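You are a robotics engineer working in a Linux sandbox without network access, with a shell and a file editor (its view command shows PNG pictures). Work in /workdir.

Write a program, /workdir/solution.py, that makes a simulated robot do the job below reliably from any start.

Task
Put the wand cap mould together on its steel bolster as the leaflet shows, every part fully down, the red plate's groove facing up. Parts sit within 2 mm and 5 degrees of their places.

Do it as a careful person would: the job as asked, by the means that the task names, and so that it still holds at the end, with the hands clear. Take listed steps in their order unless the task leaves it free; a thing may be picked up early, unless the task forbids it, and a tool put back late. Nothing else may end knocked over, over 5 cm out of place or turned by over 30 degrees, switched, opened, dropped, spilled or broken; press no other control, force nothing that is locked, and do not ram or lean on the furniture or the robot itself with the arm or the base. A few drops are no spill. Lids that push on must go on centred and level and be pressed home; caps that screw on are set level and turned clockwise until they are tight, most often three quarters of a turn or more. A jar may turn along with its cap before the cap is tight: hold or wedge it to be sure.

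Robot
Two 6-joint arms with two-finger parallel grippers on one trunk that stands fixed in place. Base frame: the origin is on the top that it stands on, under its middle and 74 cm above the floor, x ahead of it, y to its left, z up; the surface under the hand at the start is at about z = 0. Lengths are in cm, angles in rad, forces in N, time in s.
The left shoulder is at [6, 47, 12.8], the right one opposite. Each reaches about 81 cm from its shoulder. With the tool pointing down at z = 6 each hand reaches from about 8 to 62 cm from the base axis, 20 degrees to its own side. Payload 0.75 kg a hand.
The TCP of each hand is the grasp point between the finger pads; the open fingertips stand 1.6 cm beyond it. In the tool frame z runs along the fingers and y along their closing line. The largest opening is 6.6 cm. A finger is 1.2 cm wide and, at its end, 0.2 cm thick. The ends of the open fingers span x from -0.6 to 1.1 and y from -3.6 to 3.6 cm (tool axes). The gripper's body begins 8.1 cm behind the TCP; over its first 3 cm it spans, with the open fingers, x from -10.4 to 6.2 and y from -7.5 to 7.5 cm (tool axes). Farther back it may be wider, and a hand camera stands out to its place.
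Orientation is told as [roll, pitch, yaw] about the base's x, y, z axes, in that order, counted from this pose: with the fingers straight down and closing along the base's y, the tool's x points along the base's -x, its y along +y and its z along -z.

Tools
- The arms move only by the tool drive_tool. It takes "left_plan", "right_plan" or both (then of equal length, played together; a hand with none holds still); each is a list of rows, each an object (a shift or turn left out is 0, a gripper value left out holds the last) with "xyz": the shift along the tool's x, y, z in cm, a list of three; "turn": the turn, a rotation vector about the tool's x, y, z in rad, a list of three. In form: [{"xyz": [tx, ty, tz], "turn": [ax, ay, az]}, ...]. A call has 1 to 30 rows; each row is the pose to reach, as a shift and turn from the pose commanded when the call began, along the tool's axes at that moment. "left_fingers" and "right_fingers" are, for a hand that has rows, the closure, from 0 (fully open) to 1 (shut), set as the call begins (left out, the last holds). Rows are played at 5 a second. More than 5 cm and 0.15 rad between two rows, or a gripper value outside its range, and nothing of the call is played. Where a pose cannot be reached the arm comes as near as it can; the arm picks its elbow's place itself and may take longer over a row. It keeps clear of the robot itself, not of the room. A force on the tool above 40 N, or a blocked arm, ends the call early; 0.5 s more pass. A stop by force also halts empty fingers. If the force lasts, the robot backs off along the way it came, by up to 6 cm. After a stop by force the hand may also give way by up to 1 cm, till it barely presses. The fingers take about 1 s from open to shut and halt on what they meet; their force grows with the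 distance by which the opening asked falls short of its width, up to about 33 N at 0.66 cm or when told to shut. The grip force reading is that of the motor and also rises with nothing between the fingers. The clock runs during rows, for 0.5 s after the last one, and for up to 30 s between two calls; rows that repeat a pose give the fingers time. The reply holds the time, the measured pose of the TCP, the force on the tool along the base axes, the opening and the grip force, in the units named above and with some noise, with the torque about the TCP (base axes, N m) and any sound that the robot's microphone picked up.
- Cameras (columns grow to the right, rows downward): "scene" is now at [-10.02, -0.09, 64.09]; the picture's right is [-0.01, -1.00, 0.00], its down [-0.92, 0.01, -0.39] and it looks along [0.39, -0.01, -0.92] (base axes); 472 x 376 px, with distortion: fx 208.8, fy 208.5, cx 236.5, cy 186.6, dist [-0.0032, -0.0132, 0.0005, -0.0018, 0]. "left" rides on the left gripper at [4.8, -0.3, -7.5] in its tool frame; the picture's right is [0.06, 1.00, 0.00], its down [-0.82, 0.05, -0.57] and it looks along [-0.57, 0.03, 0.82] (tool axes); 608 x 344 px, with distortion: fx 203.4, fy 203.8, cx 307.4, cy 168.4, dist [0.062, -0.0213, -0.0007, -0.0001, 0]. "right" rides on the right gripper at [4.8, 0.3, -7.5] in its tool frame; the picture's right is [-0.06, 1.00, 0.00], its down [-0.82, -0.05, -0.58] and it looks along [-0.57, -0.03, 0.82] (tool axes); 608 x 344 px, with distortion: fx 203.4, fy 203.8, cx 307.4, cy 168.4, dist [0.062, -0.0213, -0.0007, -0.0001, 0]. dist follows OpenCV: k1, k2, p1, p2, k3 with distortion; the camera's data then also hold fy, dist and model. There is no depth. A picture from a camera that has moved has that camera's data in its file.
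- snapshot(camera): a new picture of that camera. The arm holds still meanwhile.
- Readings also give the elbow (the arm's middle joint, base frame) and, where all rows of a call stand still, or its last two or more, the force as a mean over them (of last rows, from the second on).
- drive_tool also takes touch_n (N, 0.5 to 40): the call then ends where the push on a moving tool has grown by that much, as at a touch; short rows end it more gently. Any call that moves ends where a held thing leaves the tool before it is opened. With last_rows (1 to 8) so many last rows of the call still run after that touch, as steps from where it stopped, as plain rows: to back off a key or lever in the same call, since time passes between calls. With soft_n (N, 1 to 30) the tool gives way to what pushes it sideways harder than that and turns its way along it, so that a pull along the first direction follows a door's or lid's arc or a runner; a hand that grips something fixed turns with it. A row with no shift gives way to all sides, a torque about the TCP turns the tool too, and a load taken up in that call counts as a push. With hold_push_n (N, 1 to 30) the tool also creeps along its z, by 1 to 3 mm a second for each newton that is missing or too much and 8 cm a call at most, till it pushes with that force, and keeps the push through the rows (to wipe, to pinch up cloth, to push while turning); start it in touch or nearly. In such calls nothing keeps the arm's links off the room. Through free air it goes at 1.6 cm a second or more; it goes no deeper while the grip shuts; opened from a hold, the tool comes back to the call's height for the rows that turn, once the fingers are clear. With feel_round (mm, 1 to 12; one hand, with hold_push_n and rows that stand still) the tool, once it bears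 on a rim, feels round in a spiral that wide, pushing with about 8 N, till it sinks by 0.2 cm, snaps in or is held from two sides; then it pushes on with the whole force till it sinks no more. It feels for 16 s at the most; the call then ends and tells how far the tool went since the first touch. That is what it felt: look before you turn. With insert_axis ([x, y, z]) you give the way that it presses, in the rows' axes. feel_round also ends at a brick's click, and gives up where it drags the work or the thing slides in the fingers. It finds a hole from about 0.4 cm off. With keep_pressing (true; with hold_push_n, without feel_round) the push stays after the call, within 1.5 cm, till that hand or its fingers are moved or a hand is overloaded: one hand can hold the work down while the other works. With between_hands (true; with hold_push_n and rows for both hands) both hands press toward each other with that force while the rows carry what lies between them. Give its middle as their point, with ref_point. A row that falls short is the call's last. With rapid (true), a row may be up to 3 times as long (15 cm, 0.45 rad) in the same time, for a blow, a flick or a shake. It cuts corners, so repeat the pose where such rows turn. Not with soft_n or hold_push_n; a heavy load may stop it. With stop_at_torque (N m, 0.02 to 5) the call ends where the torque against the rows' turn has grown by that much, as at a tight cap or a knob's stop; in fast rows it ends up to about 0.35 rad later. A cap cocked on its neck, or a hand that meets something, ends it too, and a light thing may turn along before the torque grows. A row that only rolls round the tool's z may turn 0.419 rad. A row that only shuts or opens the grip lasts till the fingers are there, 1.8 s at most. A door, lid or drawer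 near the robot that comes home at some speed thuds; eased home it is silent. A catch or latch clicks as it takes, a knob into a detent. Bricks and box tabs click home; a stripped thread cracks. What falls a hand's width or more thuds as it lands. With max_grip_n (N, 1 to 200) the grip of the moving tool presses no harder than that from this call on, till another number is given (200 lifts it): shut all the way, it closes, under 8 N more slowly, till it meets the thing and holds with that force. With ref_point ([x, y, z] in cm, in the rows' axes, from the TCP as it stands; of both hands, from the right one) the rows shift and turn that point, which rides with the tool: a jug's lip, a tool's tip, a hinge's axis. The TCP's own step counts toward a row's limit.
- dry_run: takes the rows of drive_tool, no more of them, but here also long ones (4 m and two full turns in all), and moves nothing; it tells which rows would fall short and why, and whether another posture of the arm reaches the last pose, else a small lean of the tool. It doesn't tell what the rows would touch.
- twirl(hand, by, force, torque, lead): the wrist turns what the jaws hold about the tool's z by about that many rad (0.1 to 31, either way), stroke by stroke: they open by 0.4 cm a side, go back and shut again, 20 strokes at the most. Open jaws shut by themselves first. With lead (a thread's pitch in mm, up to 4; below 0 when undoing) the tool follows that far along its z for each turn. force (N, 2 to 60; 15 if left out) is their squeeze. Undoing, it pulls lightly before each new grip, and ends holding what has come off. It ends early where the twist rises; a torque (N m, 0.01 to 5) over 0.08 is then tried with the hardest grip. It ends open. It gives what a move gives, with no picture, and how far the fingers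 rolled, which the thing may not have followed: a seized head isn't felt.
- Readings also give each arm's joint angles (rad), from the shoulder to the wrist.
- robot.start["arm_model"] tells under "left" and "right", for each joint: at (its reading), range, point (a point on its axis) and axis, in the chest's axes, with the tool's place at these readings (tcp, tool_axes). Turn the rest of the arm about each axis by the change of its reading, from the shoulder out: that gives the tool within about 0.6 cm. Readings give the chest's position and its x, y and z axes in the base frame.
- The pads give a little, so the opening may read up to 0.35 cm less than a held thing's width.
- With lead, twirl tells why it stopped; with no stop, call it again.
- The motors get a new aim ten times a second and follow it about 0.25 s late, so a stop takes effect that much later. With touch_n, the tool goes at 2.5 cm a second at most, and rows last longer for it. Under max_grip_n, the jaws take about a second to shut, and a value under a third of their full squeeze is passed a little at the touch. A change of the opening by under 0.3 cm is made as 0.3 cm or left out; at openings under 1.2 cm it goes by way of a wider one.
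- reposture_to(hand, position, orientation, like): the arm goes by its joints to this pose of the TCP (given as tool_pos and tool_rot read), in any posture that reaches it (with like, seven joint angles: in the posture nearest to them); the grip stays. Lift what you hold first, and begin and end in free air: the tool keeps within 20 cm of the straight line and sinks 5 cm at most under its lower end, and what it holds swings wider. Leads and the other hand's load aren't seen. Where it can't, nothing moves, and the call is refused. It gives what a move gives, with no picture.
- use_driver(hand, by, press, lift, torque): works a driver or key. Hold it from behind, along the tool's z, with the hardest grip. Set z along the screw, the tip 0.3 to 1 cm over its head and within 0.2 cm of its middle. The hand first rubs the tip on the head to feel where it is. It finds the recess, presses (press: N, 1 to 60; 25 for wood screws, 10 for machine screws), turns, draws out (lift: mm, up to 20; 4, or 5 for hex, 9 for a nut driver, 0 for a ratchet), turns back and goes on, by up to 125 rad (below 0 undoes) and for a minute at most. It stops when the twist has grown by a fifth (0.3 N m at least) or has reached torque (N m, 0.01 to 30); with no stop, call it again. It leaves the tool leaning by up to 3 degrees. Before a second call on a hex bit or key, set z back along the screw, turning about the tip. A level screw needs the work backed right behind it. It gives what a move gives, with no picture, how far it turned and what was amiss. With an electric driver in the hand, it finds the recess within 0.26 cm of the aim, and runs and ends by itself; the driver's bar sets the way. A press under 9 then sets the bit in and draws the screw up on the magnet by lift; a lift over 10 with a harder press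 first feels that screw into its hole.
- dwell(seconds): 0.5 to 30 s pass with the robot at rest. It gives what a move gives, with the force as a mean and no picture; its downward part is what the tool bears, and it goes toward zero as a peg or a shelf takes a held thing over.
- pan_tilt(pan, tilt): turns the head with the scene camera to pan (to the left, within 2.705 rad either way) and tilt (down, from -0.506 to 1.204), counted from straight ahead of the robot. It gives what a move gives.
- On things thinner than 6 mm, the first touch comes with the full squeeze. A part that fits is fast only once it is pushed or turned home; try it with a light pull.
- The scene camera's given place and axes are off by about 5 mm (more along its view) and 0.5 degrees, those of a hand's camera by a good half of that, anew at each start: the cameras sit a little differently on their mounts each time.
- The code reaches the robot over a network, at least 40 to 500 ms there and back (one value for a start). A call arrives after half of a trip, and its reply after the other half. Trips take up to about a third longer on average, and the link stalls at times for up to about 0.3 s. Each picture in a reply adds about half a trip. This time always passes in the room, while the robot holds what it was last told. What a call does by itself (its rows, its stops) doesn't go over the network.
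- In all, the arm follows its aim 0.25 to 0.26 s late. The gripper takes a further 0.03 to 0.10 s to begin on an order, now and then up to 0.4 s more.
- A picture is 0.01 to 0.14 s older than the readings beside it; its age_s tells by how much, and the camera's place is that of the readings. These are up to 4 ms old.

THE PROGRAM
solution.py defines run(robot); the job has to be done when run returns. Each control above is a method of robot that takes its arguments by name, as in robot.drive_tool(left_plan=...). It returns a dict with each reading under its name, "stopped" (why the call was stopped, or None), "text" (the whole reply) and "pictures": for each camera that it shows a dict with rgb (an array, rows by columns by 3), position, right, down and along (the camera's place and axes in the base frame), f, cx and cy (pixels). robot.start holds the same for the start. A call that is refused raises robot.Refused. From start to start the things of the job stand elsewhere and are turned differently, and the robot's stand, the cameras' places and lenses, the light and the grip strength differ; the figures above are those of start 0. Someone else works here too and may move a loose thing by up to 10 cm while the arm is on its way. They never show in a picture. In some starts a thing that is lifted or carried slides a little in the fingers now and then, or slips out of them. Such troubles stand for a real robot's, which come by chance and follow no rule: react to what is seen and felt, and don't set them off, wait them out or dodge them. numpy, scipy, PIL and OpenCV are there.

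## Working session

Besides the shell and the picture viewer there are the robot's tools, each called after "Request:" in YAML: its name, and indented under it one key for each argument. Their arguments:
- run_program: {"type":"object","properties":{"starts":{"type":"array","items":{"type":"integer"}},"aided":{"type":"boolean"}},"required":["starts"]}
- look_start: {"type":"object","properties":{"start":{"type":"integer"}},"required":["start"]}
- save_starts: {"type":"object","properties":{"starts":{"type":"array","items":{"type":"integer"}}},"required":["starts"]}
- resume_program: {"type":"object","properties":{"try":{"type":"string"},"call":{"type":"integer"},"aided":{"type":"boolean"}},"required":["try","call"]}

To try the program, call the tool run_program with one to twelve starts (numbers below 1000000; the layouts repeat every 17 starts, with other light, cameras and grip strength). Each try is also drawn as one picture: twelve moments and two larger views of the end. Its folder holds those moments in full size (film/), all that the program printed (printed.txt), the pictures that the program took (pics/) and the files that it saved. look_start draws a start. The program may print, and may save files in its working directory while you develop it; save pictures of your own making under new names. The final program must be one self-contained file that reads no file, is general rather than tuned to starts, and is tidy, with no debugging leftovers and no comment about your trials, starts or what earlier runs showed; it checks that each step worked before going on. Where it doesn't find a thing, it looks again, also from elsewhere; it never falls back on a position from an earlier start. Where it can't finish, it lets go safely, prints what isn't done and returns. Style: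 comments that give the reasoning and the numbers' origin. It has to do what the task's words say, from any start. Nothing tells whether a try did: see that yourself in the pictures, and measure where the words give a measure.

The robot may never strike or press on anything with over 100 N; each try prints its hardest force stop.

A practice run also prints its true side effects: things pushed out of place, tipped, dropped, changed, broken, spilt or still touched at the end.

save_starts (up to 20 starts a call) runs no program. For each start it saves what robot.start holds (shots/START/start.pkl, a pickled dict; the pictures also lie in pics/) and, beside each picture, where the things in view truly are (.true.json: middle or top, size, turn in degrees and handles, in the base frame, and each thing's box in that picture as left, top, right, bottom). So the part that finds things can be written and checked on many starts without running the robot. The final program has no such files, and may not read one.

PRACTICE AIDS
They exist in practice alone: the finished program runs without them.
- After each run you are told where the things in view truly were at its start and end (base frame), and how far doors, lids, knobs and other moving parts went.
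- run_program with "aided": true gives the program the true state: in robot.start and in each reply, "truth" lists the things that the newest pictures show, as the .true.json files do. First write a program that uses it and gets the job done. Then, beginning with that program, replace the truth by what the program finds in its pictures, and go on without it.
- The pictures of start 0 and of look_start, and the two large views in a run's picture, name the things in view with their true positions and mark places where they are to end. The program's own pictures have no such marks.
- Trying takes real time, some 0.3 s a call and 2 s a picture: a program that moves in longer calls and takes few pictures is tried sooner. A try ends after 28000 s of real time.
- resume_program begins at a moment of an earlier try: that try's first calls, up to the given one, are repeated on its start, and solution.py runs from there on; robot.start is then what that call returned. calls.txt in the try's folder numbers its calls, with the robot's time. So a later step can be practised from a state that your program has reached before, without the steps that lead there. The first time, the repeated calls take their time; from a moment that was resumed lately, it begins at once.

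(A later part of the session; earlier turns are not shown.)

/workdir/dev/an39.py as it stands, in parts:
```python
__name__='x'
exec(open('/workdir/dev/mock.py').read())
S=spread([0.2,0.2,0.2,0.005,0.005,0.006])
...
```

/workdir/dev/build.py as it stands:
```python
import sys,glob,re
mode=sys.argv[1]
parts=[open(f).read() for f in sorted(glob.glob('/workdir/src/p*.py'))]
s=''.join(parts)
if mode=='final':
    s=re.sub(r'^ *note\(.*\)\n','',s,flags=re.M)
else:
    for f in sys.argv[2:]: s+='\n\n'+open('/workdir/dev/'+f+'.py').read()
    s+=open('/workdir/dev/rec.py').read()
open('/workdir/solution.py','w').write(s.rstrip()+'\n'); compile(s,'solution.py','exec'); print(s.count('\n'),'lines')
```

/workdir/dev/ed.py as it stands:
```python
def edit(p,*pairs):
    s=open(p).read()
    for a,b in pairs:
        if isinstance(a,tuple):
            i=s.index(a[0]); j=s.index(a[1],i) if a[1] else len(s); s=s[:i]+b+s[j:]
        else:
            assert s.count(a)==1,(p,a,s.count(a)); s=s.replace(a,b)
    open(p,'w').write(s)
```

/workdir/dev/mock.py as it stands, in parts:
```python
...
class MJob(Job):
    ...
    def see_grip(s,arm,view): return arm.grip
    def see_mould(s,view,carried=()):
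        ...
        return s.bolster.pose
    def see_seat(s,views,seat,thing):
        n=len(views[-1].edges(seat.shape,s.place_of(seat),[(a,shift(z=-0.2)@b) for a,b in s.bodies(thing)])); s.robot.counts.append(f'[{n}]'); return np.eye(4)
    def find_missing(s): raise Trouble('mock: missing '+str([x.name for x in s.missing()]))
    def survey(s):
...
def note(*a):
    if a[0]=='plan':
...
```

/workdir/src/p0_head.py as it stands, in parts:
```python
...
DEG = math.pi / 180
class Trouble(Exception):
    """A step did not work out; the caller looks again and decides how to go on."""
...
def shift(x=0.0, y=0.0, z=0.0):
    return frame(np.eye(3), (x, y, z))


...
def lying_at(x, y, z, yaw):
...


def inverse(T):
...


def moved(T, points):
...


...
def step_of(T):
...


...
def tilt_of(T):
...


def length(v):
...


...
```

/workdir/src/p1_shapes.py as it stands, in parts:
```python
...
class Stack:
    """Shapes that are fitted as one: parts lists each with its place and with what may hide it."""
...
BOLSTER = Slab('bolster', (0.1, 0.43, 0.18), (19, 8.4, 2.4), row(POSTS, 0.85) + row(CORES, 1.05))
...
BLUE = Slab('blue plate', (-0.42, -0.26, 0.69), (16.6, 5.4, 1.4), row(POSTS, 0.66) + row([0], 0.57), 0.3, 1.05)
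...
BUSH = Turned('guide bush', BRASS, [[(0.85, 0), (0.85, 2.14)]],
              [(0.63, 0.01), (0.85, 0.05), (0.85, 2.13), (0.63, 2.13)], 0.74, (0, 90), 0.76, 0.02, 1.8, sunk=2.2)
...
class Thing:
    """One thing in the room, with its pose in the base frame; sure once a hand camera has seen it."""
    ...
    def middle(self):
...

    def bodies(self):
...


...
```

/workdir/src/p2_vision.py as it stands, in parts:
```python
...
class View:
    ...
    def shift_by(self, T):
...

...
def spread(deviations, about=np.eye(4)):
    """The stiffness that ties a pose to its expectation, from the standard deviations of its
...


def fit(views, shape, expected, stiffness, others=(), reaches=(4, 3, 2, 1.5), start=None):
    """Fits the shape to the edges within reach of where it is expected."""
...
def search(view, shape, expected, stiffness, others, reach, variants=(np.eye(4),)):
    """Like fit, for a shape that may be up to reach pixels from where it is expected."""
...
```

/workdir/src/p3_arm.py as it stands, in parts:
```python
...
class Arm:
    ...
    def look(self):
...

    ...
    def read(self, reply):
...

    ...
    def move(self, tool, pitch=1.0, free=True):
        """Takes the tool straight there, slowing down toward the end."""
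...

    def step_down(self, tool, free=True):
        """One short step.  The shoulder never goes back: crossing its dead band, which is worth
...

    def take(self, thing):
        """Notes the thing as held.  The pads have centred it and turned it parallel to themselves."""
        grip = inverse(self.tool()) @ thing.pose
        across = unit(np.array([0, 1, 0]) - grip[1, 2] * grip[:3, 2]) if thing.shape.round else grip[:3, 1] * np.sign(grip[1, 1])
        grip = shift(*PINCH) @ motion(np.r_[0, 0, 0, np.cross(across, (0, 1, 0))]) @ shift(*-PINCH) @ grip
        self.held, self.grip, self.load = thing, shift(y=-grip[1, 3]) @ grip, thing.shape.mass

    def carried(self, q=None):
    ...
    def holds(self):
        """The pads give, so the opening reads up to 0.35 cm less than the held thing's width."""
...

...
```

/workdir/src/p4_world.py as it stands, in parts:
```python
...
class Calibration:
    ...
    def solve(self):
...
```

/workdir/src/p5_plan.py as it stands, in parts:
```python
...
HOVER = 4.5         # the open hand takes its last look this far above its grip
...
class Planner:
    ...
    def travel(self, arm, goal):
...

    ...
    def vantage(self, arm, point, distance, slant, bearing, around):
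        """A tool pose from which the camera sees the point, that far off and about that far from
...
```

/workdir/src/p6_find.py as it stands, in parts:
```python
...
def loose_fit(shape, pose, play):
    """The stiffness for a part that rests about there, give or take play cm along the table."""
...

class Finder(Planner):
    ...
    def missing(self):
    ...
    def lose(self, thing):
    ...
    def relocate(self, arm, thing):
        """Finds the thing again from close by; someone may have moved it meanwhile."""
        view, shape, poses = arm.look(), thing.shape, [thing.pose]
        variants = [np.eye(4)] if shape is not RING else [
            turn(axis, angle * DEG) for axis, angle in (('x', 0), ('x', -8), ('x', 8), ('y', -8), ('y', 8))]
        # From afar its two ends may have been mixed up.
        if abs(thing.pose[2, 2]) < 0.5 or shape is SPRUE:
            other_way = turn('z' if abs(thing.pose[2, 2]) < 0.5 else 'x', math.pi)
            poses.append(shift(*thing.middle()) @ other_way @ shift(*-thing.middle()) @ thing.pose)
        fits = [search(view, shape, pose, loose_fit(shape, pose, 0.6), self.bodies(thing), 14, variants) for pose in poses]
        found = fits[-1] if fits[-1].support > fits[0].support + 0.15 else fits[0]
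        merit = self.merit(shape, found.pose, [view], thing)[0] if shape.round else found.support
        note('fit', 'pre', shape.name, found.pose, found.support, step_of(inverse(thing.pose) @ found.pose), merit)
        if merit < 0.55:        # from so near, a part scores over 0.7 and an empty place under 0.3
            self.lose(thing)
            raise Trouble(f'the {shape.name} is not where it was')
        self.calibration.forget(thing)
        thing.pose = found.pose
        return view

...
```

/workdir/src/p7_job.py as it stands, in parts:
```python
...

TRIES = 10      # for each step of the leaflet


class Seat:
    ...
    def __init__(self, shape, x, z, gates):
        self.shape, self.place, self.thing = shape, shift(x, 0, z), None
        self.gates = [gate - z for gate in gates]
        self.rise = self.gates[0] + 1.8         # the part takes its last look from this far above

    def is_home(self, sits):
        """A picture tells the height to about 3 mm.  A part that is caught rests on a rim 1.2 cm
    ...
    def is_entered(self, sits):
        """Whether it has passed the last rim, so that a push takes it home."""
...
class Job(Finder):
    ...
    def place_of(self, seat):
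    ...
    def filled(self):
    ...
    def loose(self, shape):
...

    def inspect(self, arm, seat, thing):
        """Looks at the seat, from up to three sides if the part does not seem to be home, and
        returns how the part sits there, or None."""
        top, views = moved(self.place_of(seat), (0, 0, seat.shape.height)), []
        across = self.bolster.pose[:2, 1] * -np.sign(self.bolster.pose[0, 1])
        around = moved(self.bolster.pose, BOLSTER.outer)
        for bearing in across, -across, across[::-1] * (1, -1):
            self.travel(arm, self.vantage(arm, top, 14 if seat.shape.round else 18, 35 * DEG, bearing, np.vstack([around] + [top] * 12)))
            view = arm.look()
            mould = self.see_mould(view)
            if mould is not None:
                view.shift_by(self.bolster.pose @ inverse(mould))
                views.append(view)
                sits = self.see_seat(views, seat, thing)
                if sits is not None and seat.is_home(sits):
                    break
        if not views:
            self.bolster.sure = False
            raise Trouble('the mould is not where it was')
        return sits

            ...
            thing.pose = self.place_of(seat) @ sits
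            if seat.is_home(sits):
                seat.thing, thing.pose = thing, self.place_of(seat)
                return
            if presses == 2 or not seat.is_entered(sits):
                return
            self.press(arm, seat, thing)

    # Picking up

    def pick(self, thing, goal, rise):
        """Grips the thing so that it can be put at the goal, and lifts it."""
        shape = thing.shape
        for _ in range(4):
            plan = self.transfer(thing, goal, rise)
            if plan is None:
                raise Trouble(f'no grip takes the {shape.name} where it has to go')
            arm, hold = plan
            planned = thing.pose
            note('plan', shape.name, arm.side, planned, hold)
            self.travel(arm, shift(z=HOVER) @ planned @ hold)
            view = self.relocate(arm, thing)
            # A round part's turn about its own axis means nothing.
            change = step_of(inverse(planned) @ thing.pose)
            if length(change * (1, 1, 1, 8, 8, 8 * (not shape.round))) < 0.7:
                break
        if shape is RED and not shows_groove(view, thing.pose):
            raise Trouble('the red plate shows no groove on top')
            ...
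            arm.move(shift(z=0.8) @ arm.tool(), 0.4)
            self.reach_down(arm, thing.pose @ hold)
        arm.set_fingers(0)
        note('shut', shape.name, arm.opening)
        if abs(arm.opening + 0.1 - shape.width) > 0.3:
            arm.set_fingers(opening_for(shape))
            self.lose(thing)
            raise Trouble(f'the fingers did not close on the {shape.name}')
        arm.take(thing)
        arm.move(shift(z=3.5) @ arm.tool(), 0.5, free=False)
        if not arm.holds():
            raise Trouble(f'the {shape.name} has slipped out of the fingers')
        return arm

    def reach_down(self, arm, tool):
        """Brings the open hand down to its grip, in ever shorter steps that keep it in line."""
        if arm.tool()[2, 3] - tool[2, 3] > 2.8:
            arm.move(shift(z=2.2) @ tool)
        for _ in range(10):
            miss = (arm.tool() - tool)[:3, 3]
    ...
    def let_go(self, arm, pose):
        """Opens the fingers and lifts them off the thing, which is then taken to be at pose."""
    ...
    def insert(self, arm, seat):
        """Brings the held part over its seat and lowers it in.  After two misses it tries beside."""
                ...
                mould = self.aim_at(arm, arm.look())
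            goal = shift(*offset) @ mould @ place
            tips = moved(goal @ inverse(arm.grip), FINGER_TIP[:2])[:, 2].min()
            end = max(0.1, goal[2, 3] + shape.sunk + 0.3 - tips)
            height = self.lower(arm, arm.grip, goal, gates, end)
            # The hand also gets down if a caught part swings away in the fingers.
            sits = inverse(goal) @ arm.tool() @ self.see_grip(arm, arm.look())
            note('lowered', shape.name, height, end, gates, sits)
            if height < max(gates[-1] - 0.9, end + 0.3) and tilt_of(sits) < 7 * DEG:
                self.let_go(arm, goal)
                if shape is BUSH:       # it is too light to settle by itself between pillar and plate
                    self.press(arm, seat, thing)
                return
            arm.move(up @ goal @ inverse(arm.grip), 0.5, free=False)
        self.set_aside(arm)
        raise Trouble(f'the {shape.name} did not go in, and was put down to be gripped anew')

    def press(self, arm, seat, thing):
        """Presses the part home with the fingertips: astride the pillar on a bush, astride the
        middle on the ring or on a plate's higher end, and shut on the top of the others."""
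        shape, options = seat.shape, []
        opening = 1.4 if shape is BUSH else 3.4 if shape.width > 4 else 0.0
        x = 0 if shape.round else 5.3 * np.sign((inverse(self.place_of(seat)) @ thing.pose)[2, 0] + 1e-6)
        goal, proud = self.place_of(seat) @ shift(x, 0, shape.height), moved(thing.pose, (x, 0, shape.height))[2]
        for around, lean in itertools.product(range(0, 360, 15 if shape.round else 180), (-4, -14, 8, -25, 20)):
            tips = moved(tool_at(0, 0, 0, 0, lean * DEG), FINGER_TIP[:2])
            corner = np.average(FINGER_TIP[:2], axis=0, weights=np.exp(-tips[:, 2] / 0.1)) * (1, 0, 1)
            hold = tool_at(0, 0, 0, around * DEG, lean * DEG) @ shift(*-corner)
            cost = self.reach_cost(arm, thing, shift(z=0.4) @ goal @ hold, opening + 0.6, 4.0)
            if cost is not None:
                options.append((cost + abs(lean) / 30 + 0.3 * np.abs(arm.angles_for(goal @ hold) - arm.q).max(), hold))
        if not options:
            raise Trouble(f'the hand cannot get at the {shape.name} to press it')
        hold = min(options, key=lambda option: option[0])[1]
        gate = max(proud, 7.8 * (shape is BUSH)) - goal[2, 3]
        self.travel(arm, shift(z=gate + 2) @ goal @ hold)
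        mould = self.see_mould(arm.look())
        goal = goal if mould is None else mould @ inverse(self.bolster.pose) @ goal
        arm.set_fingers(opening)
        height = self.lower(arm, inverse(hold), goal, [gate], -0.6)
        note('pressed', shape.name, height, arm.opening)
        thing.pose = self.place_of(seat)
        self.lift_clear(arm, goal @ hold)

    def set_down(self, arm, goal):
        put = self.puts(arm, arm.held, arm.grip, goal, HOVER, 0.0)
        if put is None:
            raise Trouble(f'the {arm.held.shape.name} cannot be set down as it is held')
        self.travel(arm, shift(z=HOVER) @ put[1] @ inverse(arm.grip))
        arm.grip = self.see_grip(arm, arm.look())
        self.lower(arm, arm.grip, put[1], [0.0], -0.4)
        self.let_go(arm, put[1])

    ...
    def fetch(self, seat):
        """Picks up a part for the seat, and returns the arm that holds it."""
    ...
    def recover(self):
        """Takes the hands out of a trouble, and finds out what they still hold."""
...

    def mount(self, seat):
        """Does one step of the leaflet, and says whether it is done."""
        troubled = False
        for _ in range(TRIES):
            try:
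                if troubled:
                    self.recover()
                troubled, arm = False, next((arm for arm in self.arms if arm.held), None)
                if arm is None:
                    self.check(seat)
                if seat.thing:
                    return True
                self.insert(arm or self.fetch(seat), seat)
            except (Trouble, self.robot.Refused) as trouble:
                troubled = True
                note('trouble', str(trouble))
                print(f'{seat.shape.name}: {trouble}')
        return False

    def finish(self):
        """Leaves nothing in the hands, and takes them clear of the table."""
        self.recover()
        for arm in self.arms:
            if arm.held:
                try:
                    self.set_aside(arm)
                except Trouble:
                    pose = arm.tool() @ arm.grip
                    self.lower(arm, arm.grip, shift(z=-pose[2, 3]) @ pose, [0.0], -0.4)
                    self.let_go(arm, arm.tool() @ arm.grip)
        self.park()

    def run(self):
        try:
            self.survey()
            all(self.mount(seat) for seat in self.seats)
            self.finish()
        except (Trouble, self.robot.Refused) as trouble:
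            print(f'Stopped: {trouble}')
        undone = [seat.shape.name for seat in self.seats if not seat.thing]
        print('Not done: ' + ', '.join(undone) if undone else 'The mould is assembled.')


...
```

```bash
cd /workdir && export OMP_NUM_THREADS=1; cp -r src /tmp/src_018; python - <<'EOF'
exec(open('/workdir/dev/ed.py').read())
edit('src/p6_find.py',
("""        fits = [search(view, shape, pose, loose_fit(shape, pose, 0.6), self.bodies(thing), 14, variants) for pose in poses]
        found = fits[-1] if fits[-1].support > fits[0].support + 0.15 else fits[0]
""","""        fits, others = [], self.bodies(thing)
        for pose in poses:
            stiffness = loose_fit(shape, pose, 0.6)
            first = search(view, shape, pose, stiffness, others, 14, variants)
            # A highlight and a shadow beside it can pass for the outline, so fits from all round compete.
            fits.append(max([first] + [fit([view], shape, pose, stiffness, others, start=shift(x, y) @ first.pose)
                                       for x, y in ((0.5, 0), (0, 0.5), (-0.5, 0), (0, -0.5))], key=lambda f: f.support))
        found = fits[-1] if fits[-1].support > fits[0].support + 0.15 else fits[0]
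"""))
edit('src/p7_job.py',
("""TRIES = 10      # for each step of the leaflet
""","""TRIES = 10          # for each step of the leaflet
CENTRED = 0.11      # the task allows 0.2, and the parts that a plate guides have 0.07 of play in it
"""),
("""        self.rise = self.gates[0] + 1.8         # the part takes its last look from this far above
""","""        self.rise = self.gates[0] + 1.8         # the part takes its last look from this far above
        self.wide = shape.width > 4             # the plates and the ring, in which the play of others adds up
"""),
(("    def inspect(self","    # Picking up"),'''    def offset(self, views, seat, thing):
        """How far a seated part lies off its place, to about 0.3 mm, as its pose there.  The errors
        of the cameras are solved for along with it; for the ring, the top plate helps to show them."""
        parts = [(thing, seat.place), (self.bolster, np.eye(4))] + [(s.thing, s.place) for s in self.filled() if s.shape is BLUE]
        play, errors = np.array([0.3, 0.3, 0.03]), [0.2] * 3 + [0.005] * 3
        H = np.diag(np.concatenate([errors] * len(views) + [play * (0.001 if part is self.bolster else 1) for part, _ in parts]) ** -2)
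        g, first = np.zeros(len(H)), 6 * len(views)
        for (k, view), (n, (part, place)) in itertools.product(enumerate(views), enumerate(parts)):
            found = fit([view], Stack([(part.shape, place)]), self.bolster.pose, spread(errors), self.bodies(part))
            J = np.eye(6, len(H), 6 * k)
            J[[0, 1, 5], first + 3 * n + np.arange(3)] = 1
            H += J.T @ found.information @ J
            g += J.T @ (found.information + spread(errors)) @ step_of(inverse(self.bolster.pose) @ found.pose)
        x, y, yaw = np.linalg.solve(H, g)[first:first + 3]
        note('offset', seat.shape.name, np.linalg.solve(H, g)[first:].reshape(-1, 3)[[0, -1], :2].ravel(), np.sqrt(np.diag(np.linalg.inv(H)))[first:first + 2])
        return lying_at(x, y, 0, yaw)

    def inspect(self, arm, seat, thing):
        """Looks at the seat, from up to three sides if the part does not seem to be home, and
        returns how the part sits there, or None.  Wide parts are measured from both ends."""
        top, views = moved(self.place_of(seat), (0, 0, seat.shape.height)), []
        across = self.bolster.pose[:2, 1] * -np.sign(self.bolster.pose[0, 1])
        along = across[::-1] * (arm.mirror, -arm.mirror)
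        around = np.vstack([moved(self.bolster.pose, BOLSTER.outer)] + [top] * 12)
        for bearing in (along, -along, across) if seat.wide else (across, -across, along):
            self.travel(arm, self.vantage(arm, top, 19 if seat.wide else 14, 33 * DEG, bearing, around))
            view = arm.look()
            mould = self.see_mould(view)
            if mould is None:
                continue
            view.shift_by(self.bolster.pose @ inverse(mould))
            views.append(view)
            sits = self.see_seat(views, seat, thing)
            if sits is not None and seat.is_home(sits) and len(views) > seat.wide:
                return self.offset(views, seat, thing) if seat.wide else sits
        if not views:
            self.bolster.sure = False
            raise Trouble('the mould is not where it was')
        return sits

    def check(self, seat):
        """Sees whether a part that was last known to be at the seat is home, and presses it down or
        centres it if need be.  Else the part is noted as it stands, or as missing."""
        near = [thing for thing in self.loose(seat.shape) if length((thing.pose - self.place_of(seat))[:2, 3]) < 3]
        if not near and seat.shape in self.missing() and self.last_seen is not None:
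            if length((self.last_seen - self.place_of(seat)[:3, 3])[:2]) < 3:       # it may have fallen in
                near, self.last_seen = [Thing(seat.shape, self.place_of(seat))], None
                self.things += near
        if not near:
            return
        thing = near[0]
        for spare in (3, 2, 1, 0):
            sits = self.inspect(max(self.arms, key=self.in_the_way), seat, thing)
            if sits is None:
                return self.lose(thing)
            thing.pose, seat.astray = self.place_of(seat) @ sits, length(sits[:2, 3]) * seat.wide
            if seat.is_home(sits) and (seat.astray < CENTRED or not spare):
                seat.thing, thing.pose = thing, self.place_of(seat)
                return
            if seat.is_home(sits):
                self.centre(seat, thing)
            elif spare and seat.is_entered(sits):
                self.press(max(self.arms, key=self.in_the_way), seat, thing)
            else:
                return

'''),
("        self.shape, self.place, self.thing = shape, shift(x, 0, z), None\n","        self.shape, self.place = shape, shift(x, 0, z)\n        self.thing, self.astray = None, 0.0     # the part, once it is home, and how far off it was measured\n"),
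('''    def pick(self, thing, goal, rise):
        """Grips the thing so that it can be put at the goal, and lifts it."""
''','''    def grasp(self, thing, goal, rise, higher=0.0):
        """Grips the thing so that it can be put at the goal, and returns the arm that holds it."""
'''),
("""            arm, hold = plan
            planned = thing.pose
""","""            arm, hold, planned = plan[0], plan[1] @ shift(z=-higher), thing.pose
"""),
("""        arm.take(thing)
        arm.move(shift(z=3.5) @ arm.tool(), 0.5, free=False)
        if not arm.holds():
            raise Trouble(f'the {shape.name} has slipped out of the fingers')
        return arm
""","""        arm.take(thing)
        return arm

    def pick(self, thing, goal, rise):
        arm = self.grasp(thing, goal, rise)
        arm.load = thing.shape.mass
        arm.move(shift(z=3.5) @ arm.tool(), 0.5, free=False)
        if not arm.holds():
            raise Trouble(f'the {thing.shape.name} has slipped out of the fingers')
        return arm
"""),
("""            if height < max(gates[-1] - 0.9, end + 0.3) and tilt_of(sits) < 7 * DEG:
                self.let_go(arm, goal)
""","""            if height < max(gates[-1] - 0.9, end + 0.3) and tilt_of(sits) < (7 if seat.wide else 15) * DEG:
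                self.let_go(arm, self.place_of(seat))
"""),
("        opening = 1.4 if shape is BUSH else 3.4 if shape.width > 4 else 0.0\n","        opening = 1.4 if shape is BUSH else 3.4 * seat.wide\n"),
("""    def set_down(self, arm, goal):
""",'''    def centre(self, seat, thing):
        """Grips a part that lies at the edge of its play, high enough to miss the plate below, and
        slides it to the middle.  The joints yield to its friction, so the command runs ahead."""
        back = (self.place_of(seat) - thing.pose)[:2, 3]
        arm = self.grasp(thing, self.place_of(seat), HOVER, 0.25)
        try:
            arm.grip = self.see_grip(arm, arm.look())
            goal, tool, lead = thing.pose[:2, 3] + back, arm.tool(), np.zeros(2)
            for _ in range(12):
                miss = goal - (arm.tool() @ arm.grip)[:2, 3]
                note('slide', miss, lead, (arm.tool() - tool)[2, 3])
                if length(miss) < 0.025 or length(lead) > 0.8:
                    break
                lead = lead + 0.7 * miss
                arm.step_down(shift(*lead) @ tool, free=False)
        finally:
            self.let_go(arm, self.place_of(seat))

    def set_down(self, arm, goal):
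'''),
(("    def mount(self","    def finish"),'''    def mount(self, seat):
        """Does one step of the leaflet, or checks it anew, and says whether it is done."""
        seat.thing, troubled = None, False
        for spare in range(TRIES, -1, -1):
            try:
                if troubled:
                    self.recover()
                troubled, arm = False, next((arm for arm in self.arms if arm.held), None)
                if arm is None:
                    self.check(seat)
                if seat.thing or not spare:
                    break
                self.insert(arm or self.fetch(seat), seat)
            except (Trouble, self.robot.Refused) as trouble:
                troubled = True
                note('trouble', str(trouble))
                print(f'{seat.shape.name}: {trouble}')
        return seat.thing is not None

    def steps(self):
        """The seats in their order.  A bush may push the plate that it goes into, so that plate
        is checked again before it is covered."""
        plate = None
        for before, seat in zip([None] + self.seats, self.seats):
            if seat.wide and plate not in (None, before):
                yield plate
            plate = seat if seat.wide else plate
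            yield seat

'''),
("all(self.mount(seat) for seat in self.seats)","all(self.mount(seat) for seat in self.steps())"),
("""        undone = [seat.shape.name for seat in self.seats if not seat.thing]
""","""        undone = [seat.shape.name + ' (not centred)' * bool(seat.thing) for seat in self.seats if not seat.thing or seat.astray > 0.2]
"""))
edit('src/p3_arm.py',("        self.held, self.grip, self.load = thing, shift(y=-grip[1, 3]) @ grip, thing.shape.mass\n","        self.held, self.grip = thing, shift(y=-grip[1, 3]) @ grip\n"))
edit('dev/mock.py',("    def find_missing(s)","""    def offset(s,views,seat,thing):
        s.k=getattr(s,'k',0)+1; return shift(0.15*(s.k%2),0)
    def find_missing(s)"""))
EOF
python dev/mock.py 1 & python dev/mock.py 11; wait; python dev/build.py dev
```

```text
The mould is assembled.
1 ok t=1440 calls=632 pics=140 cpu=65 guipi:r27 guipi:r12 corpi:l12 corpi:r12 corpi:r12 corpi:r12 golpl:l12 golpl:l4 silpl:l12 silpl:r12 guibu:r27 guibu:r12 silpl:r12 redpl:l12 redpl:l12 blupl:l12 blupl:l12 sprbu:r12 blupl:l12 locri:r-16 locri:l-8 
    135 111 239 [60] 131 166 207 [60] 97 127 169 [110] 95 92 138 [110] 85 70 153 [112] 80 59 117 [110] 105 176 [141] 123 [116] 177 [141] 123 [116] 122 160 [232] 130 [200] 160 [233] 127 [196] 159 182 392 211 [22] 166 147 165 228 [22] 80 [170] 127 [196] 160 [233] 127 [196] 174 159 [146] 134 [118] 159 [146] 134 [118] 146 157 [194] 137 [168] 157 [194] 137 [168] 77 92 54 [63] 134 [178] 136 [148] 157 [178] 137 [152] 91 56 102 [88] 156 [87] 178 [86] 158 [89]
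The mould is assembled.
11 ok t=1488 calls=677 pics=143 cpu=84 guipi:r12 guipi:r12 corpi:r12 corpi:r15 corpi:r-44 corpi:r12 corpi:r12 corpi:r12 golpl:l27 golpl:r4 silpl:l27 silpl:r12 guibu:r12 guibu:r12 silpl:r12 redpl:l27 redpl:r12 blupl:l27 blupl:r12 sprbu:r12 blupl:r12 locri:r26 locri:r-8 
    174 90 244 [59] 170 88 200 [62] 116 113 167 [110] 99 96 104 [110] 87 82 118 [109] 90 96 121 [110] 95 176 [138] 129 [129] 140 [141] 124 [120] 162 161 [233] 138 [218] 70 [228] 132 [208] 139 215 387 261 [21] 192 144 270 298 [21] 69 [228] 132 [208] 70 [228] 132 [208] 150 159 [146] 130 [111] 137 [136] 138 [120] 130 77 [82] 97 [162] 136 [184] 140 [171] 87 91 107 [65] 61 [178] 136 [157] 136 [168] 140 [155] 64 67 170 [86] 164 [87] 170 [86] 164 [87]
1993 lines
```

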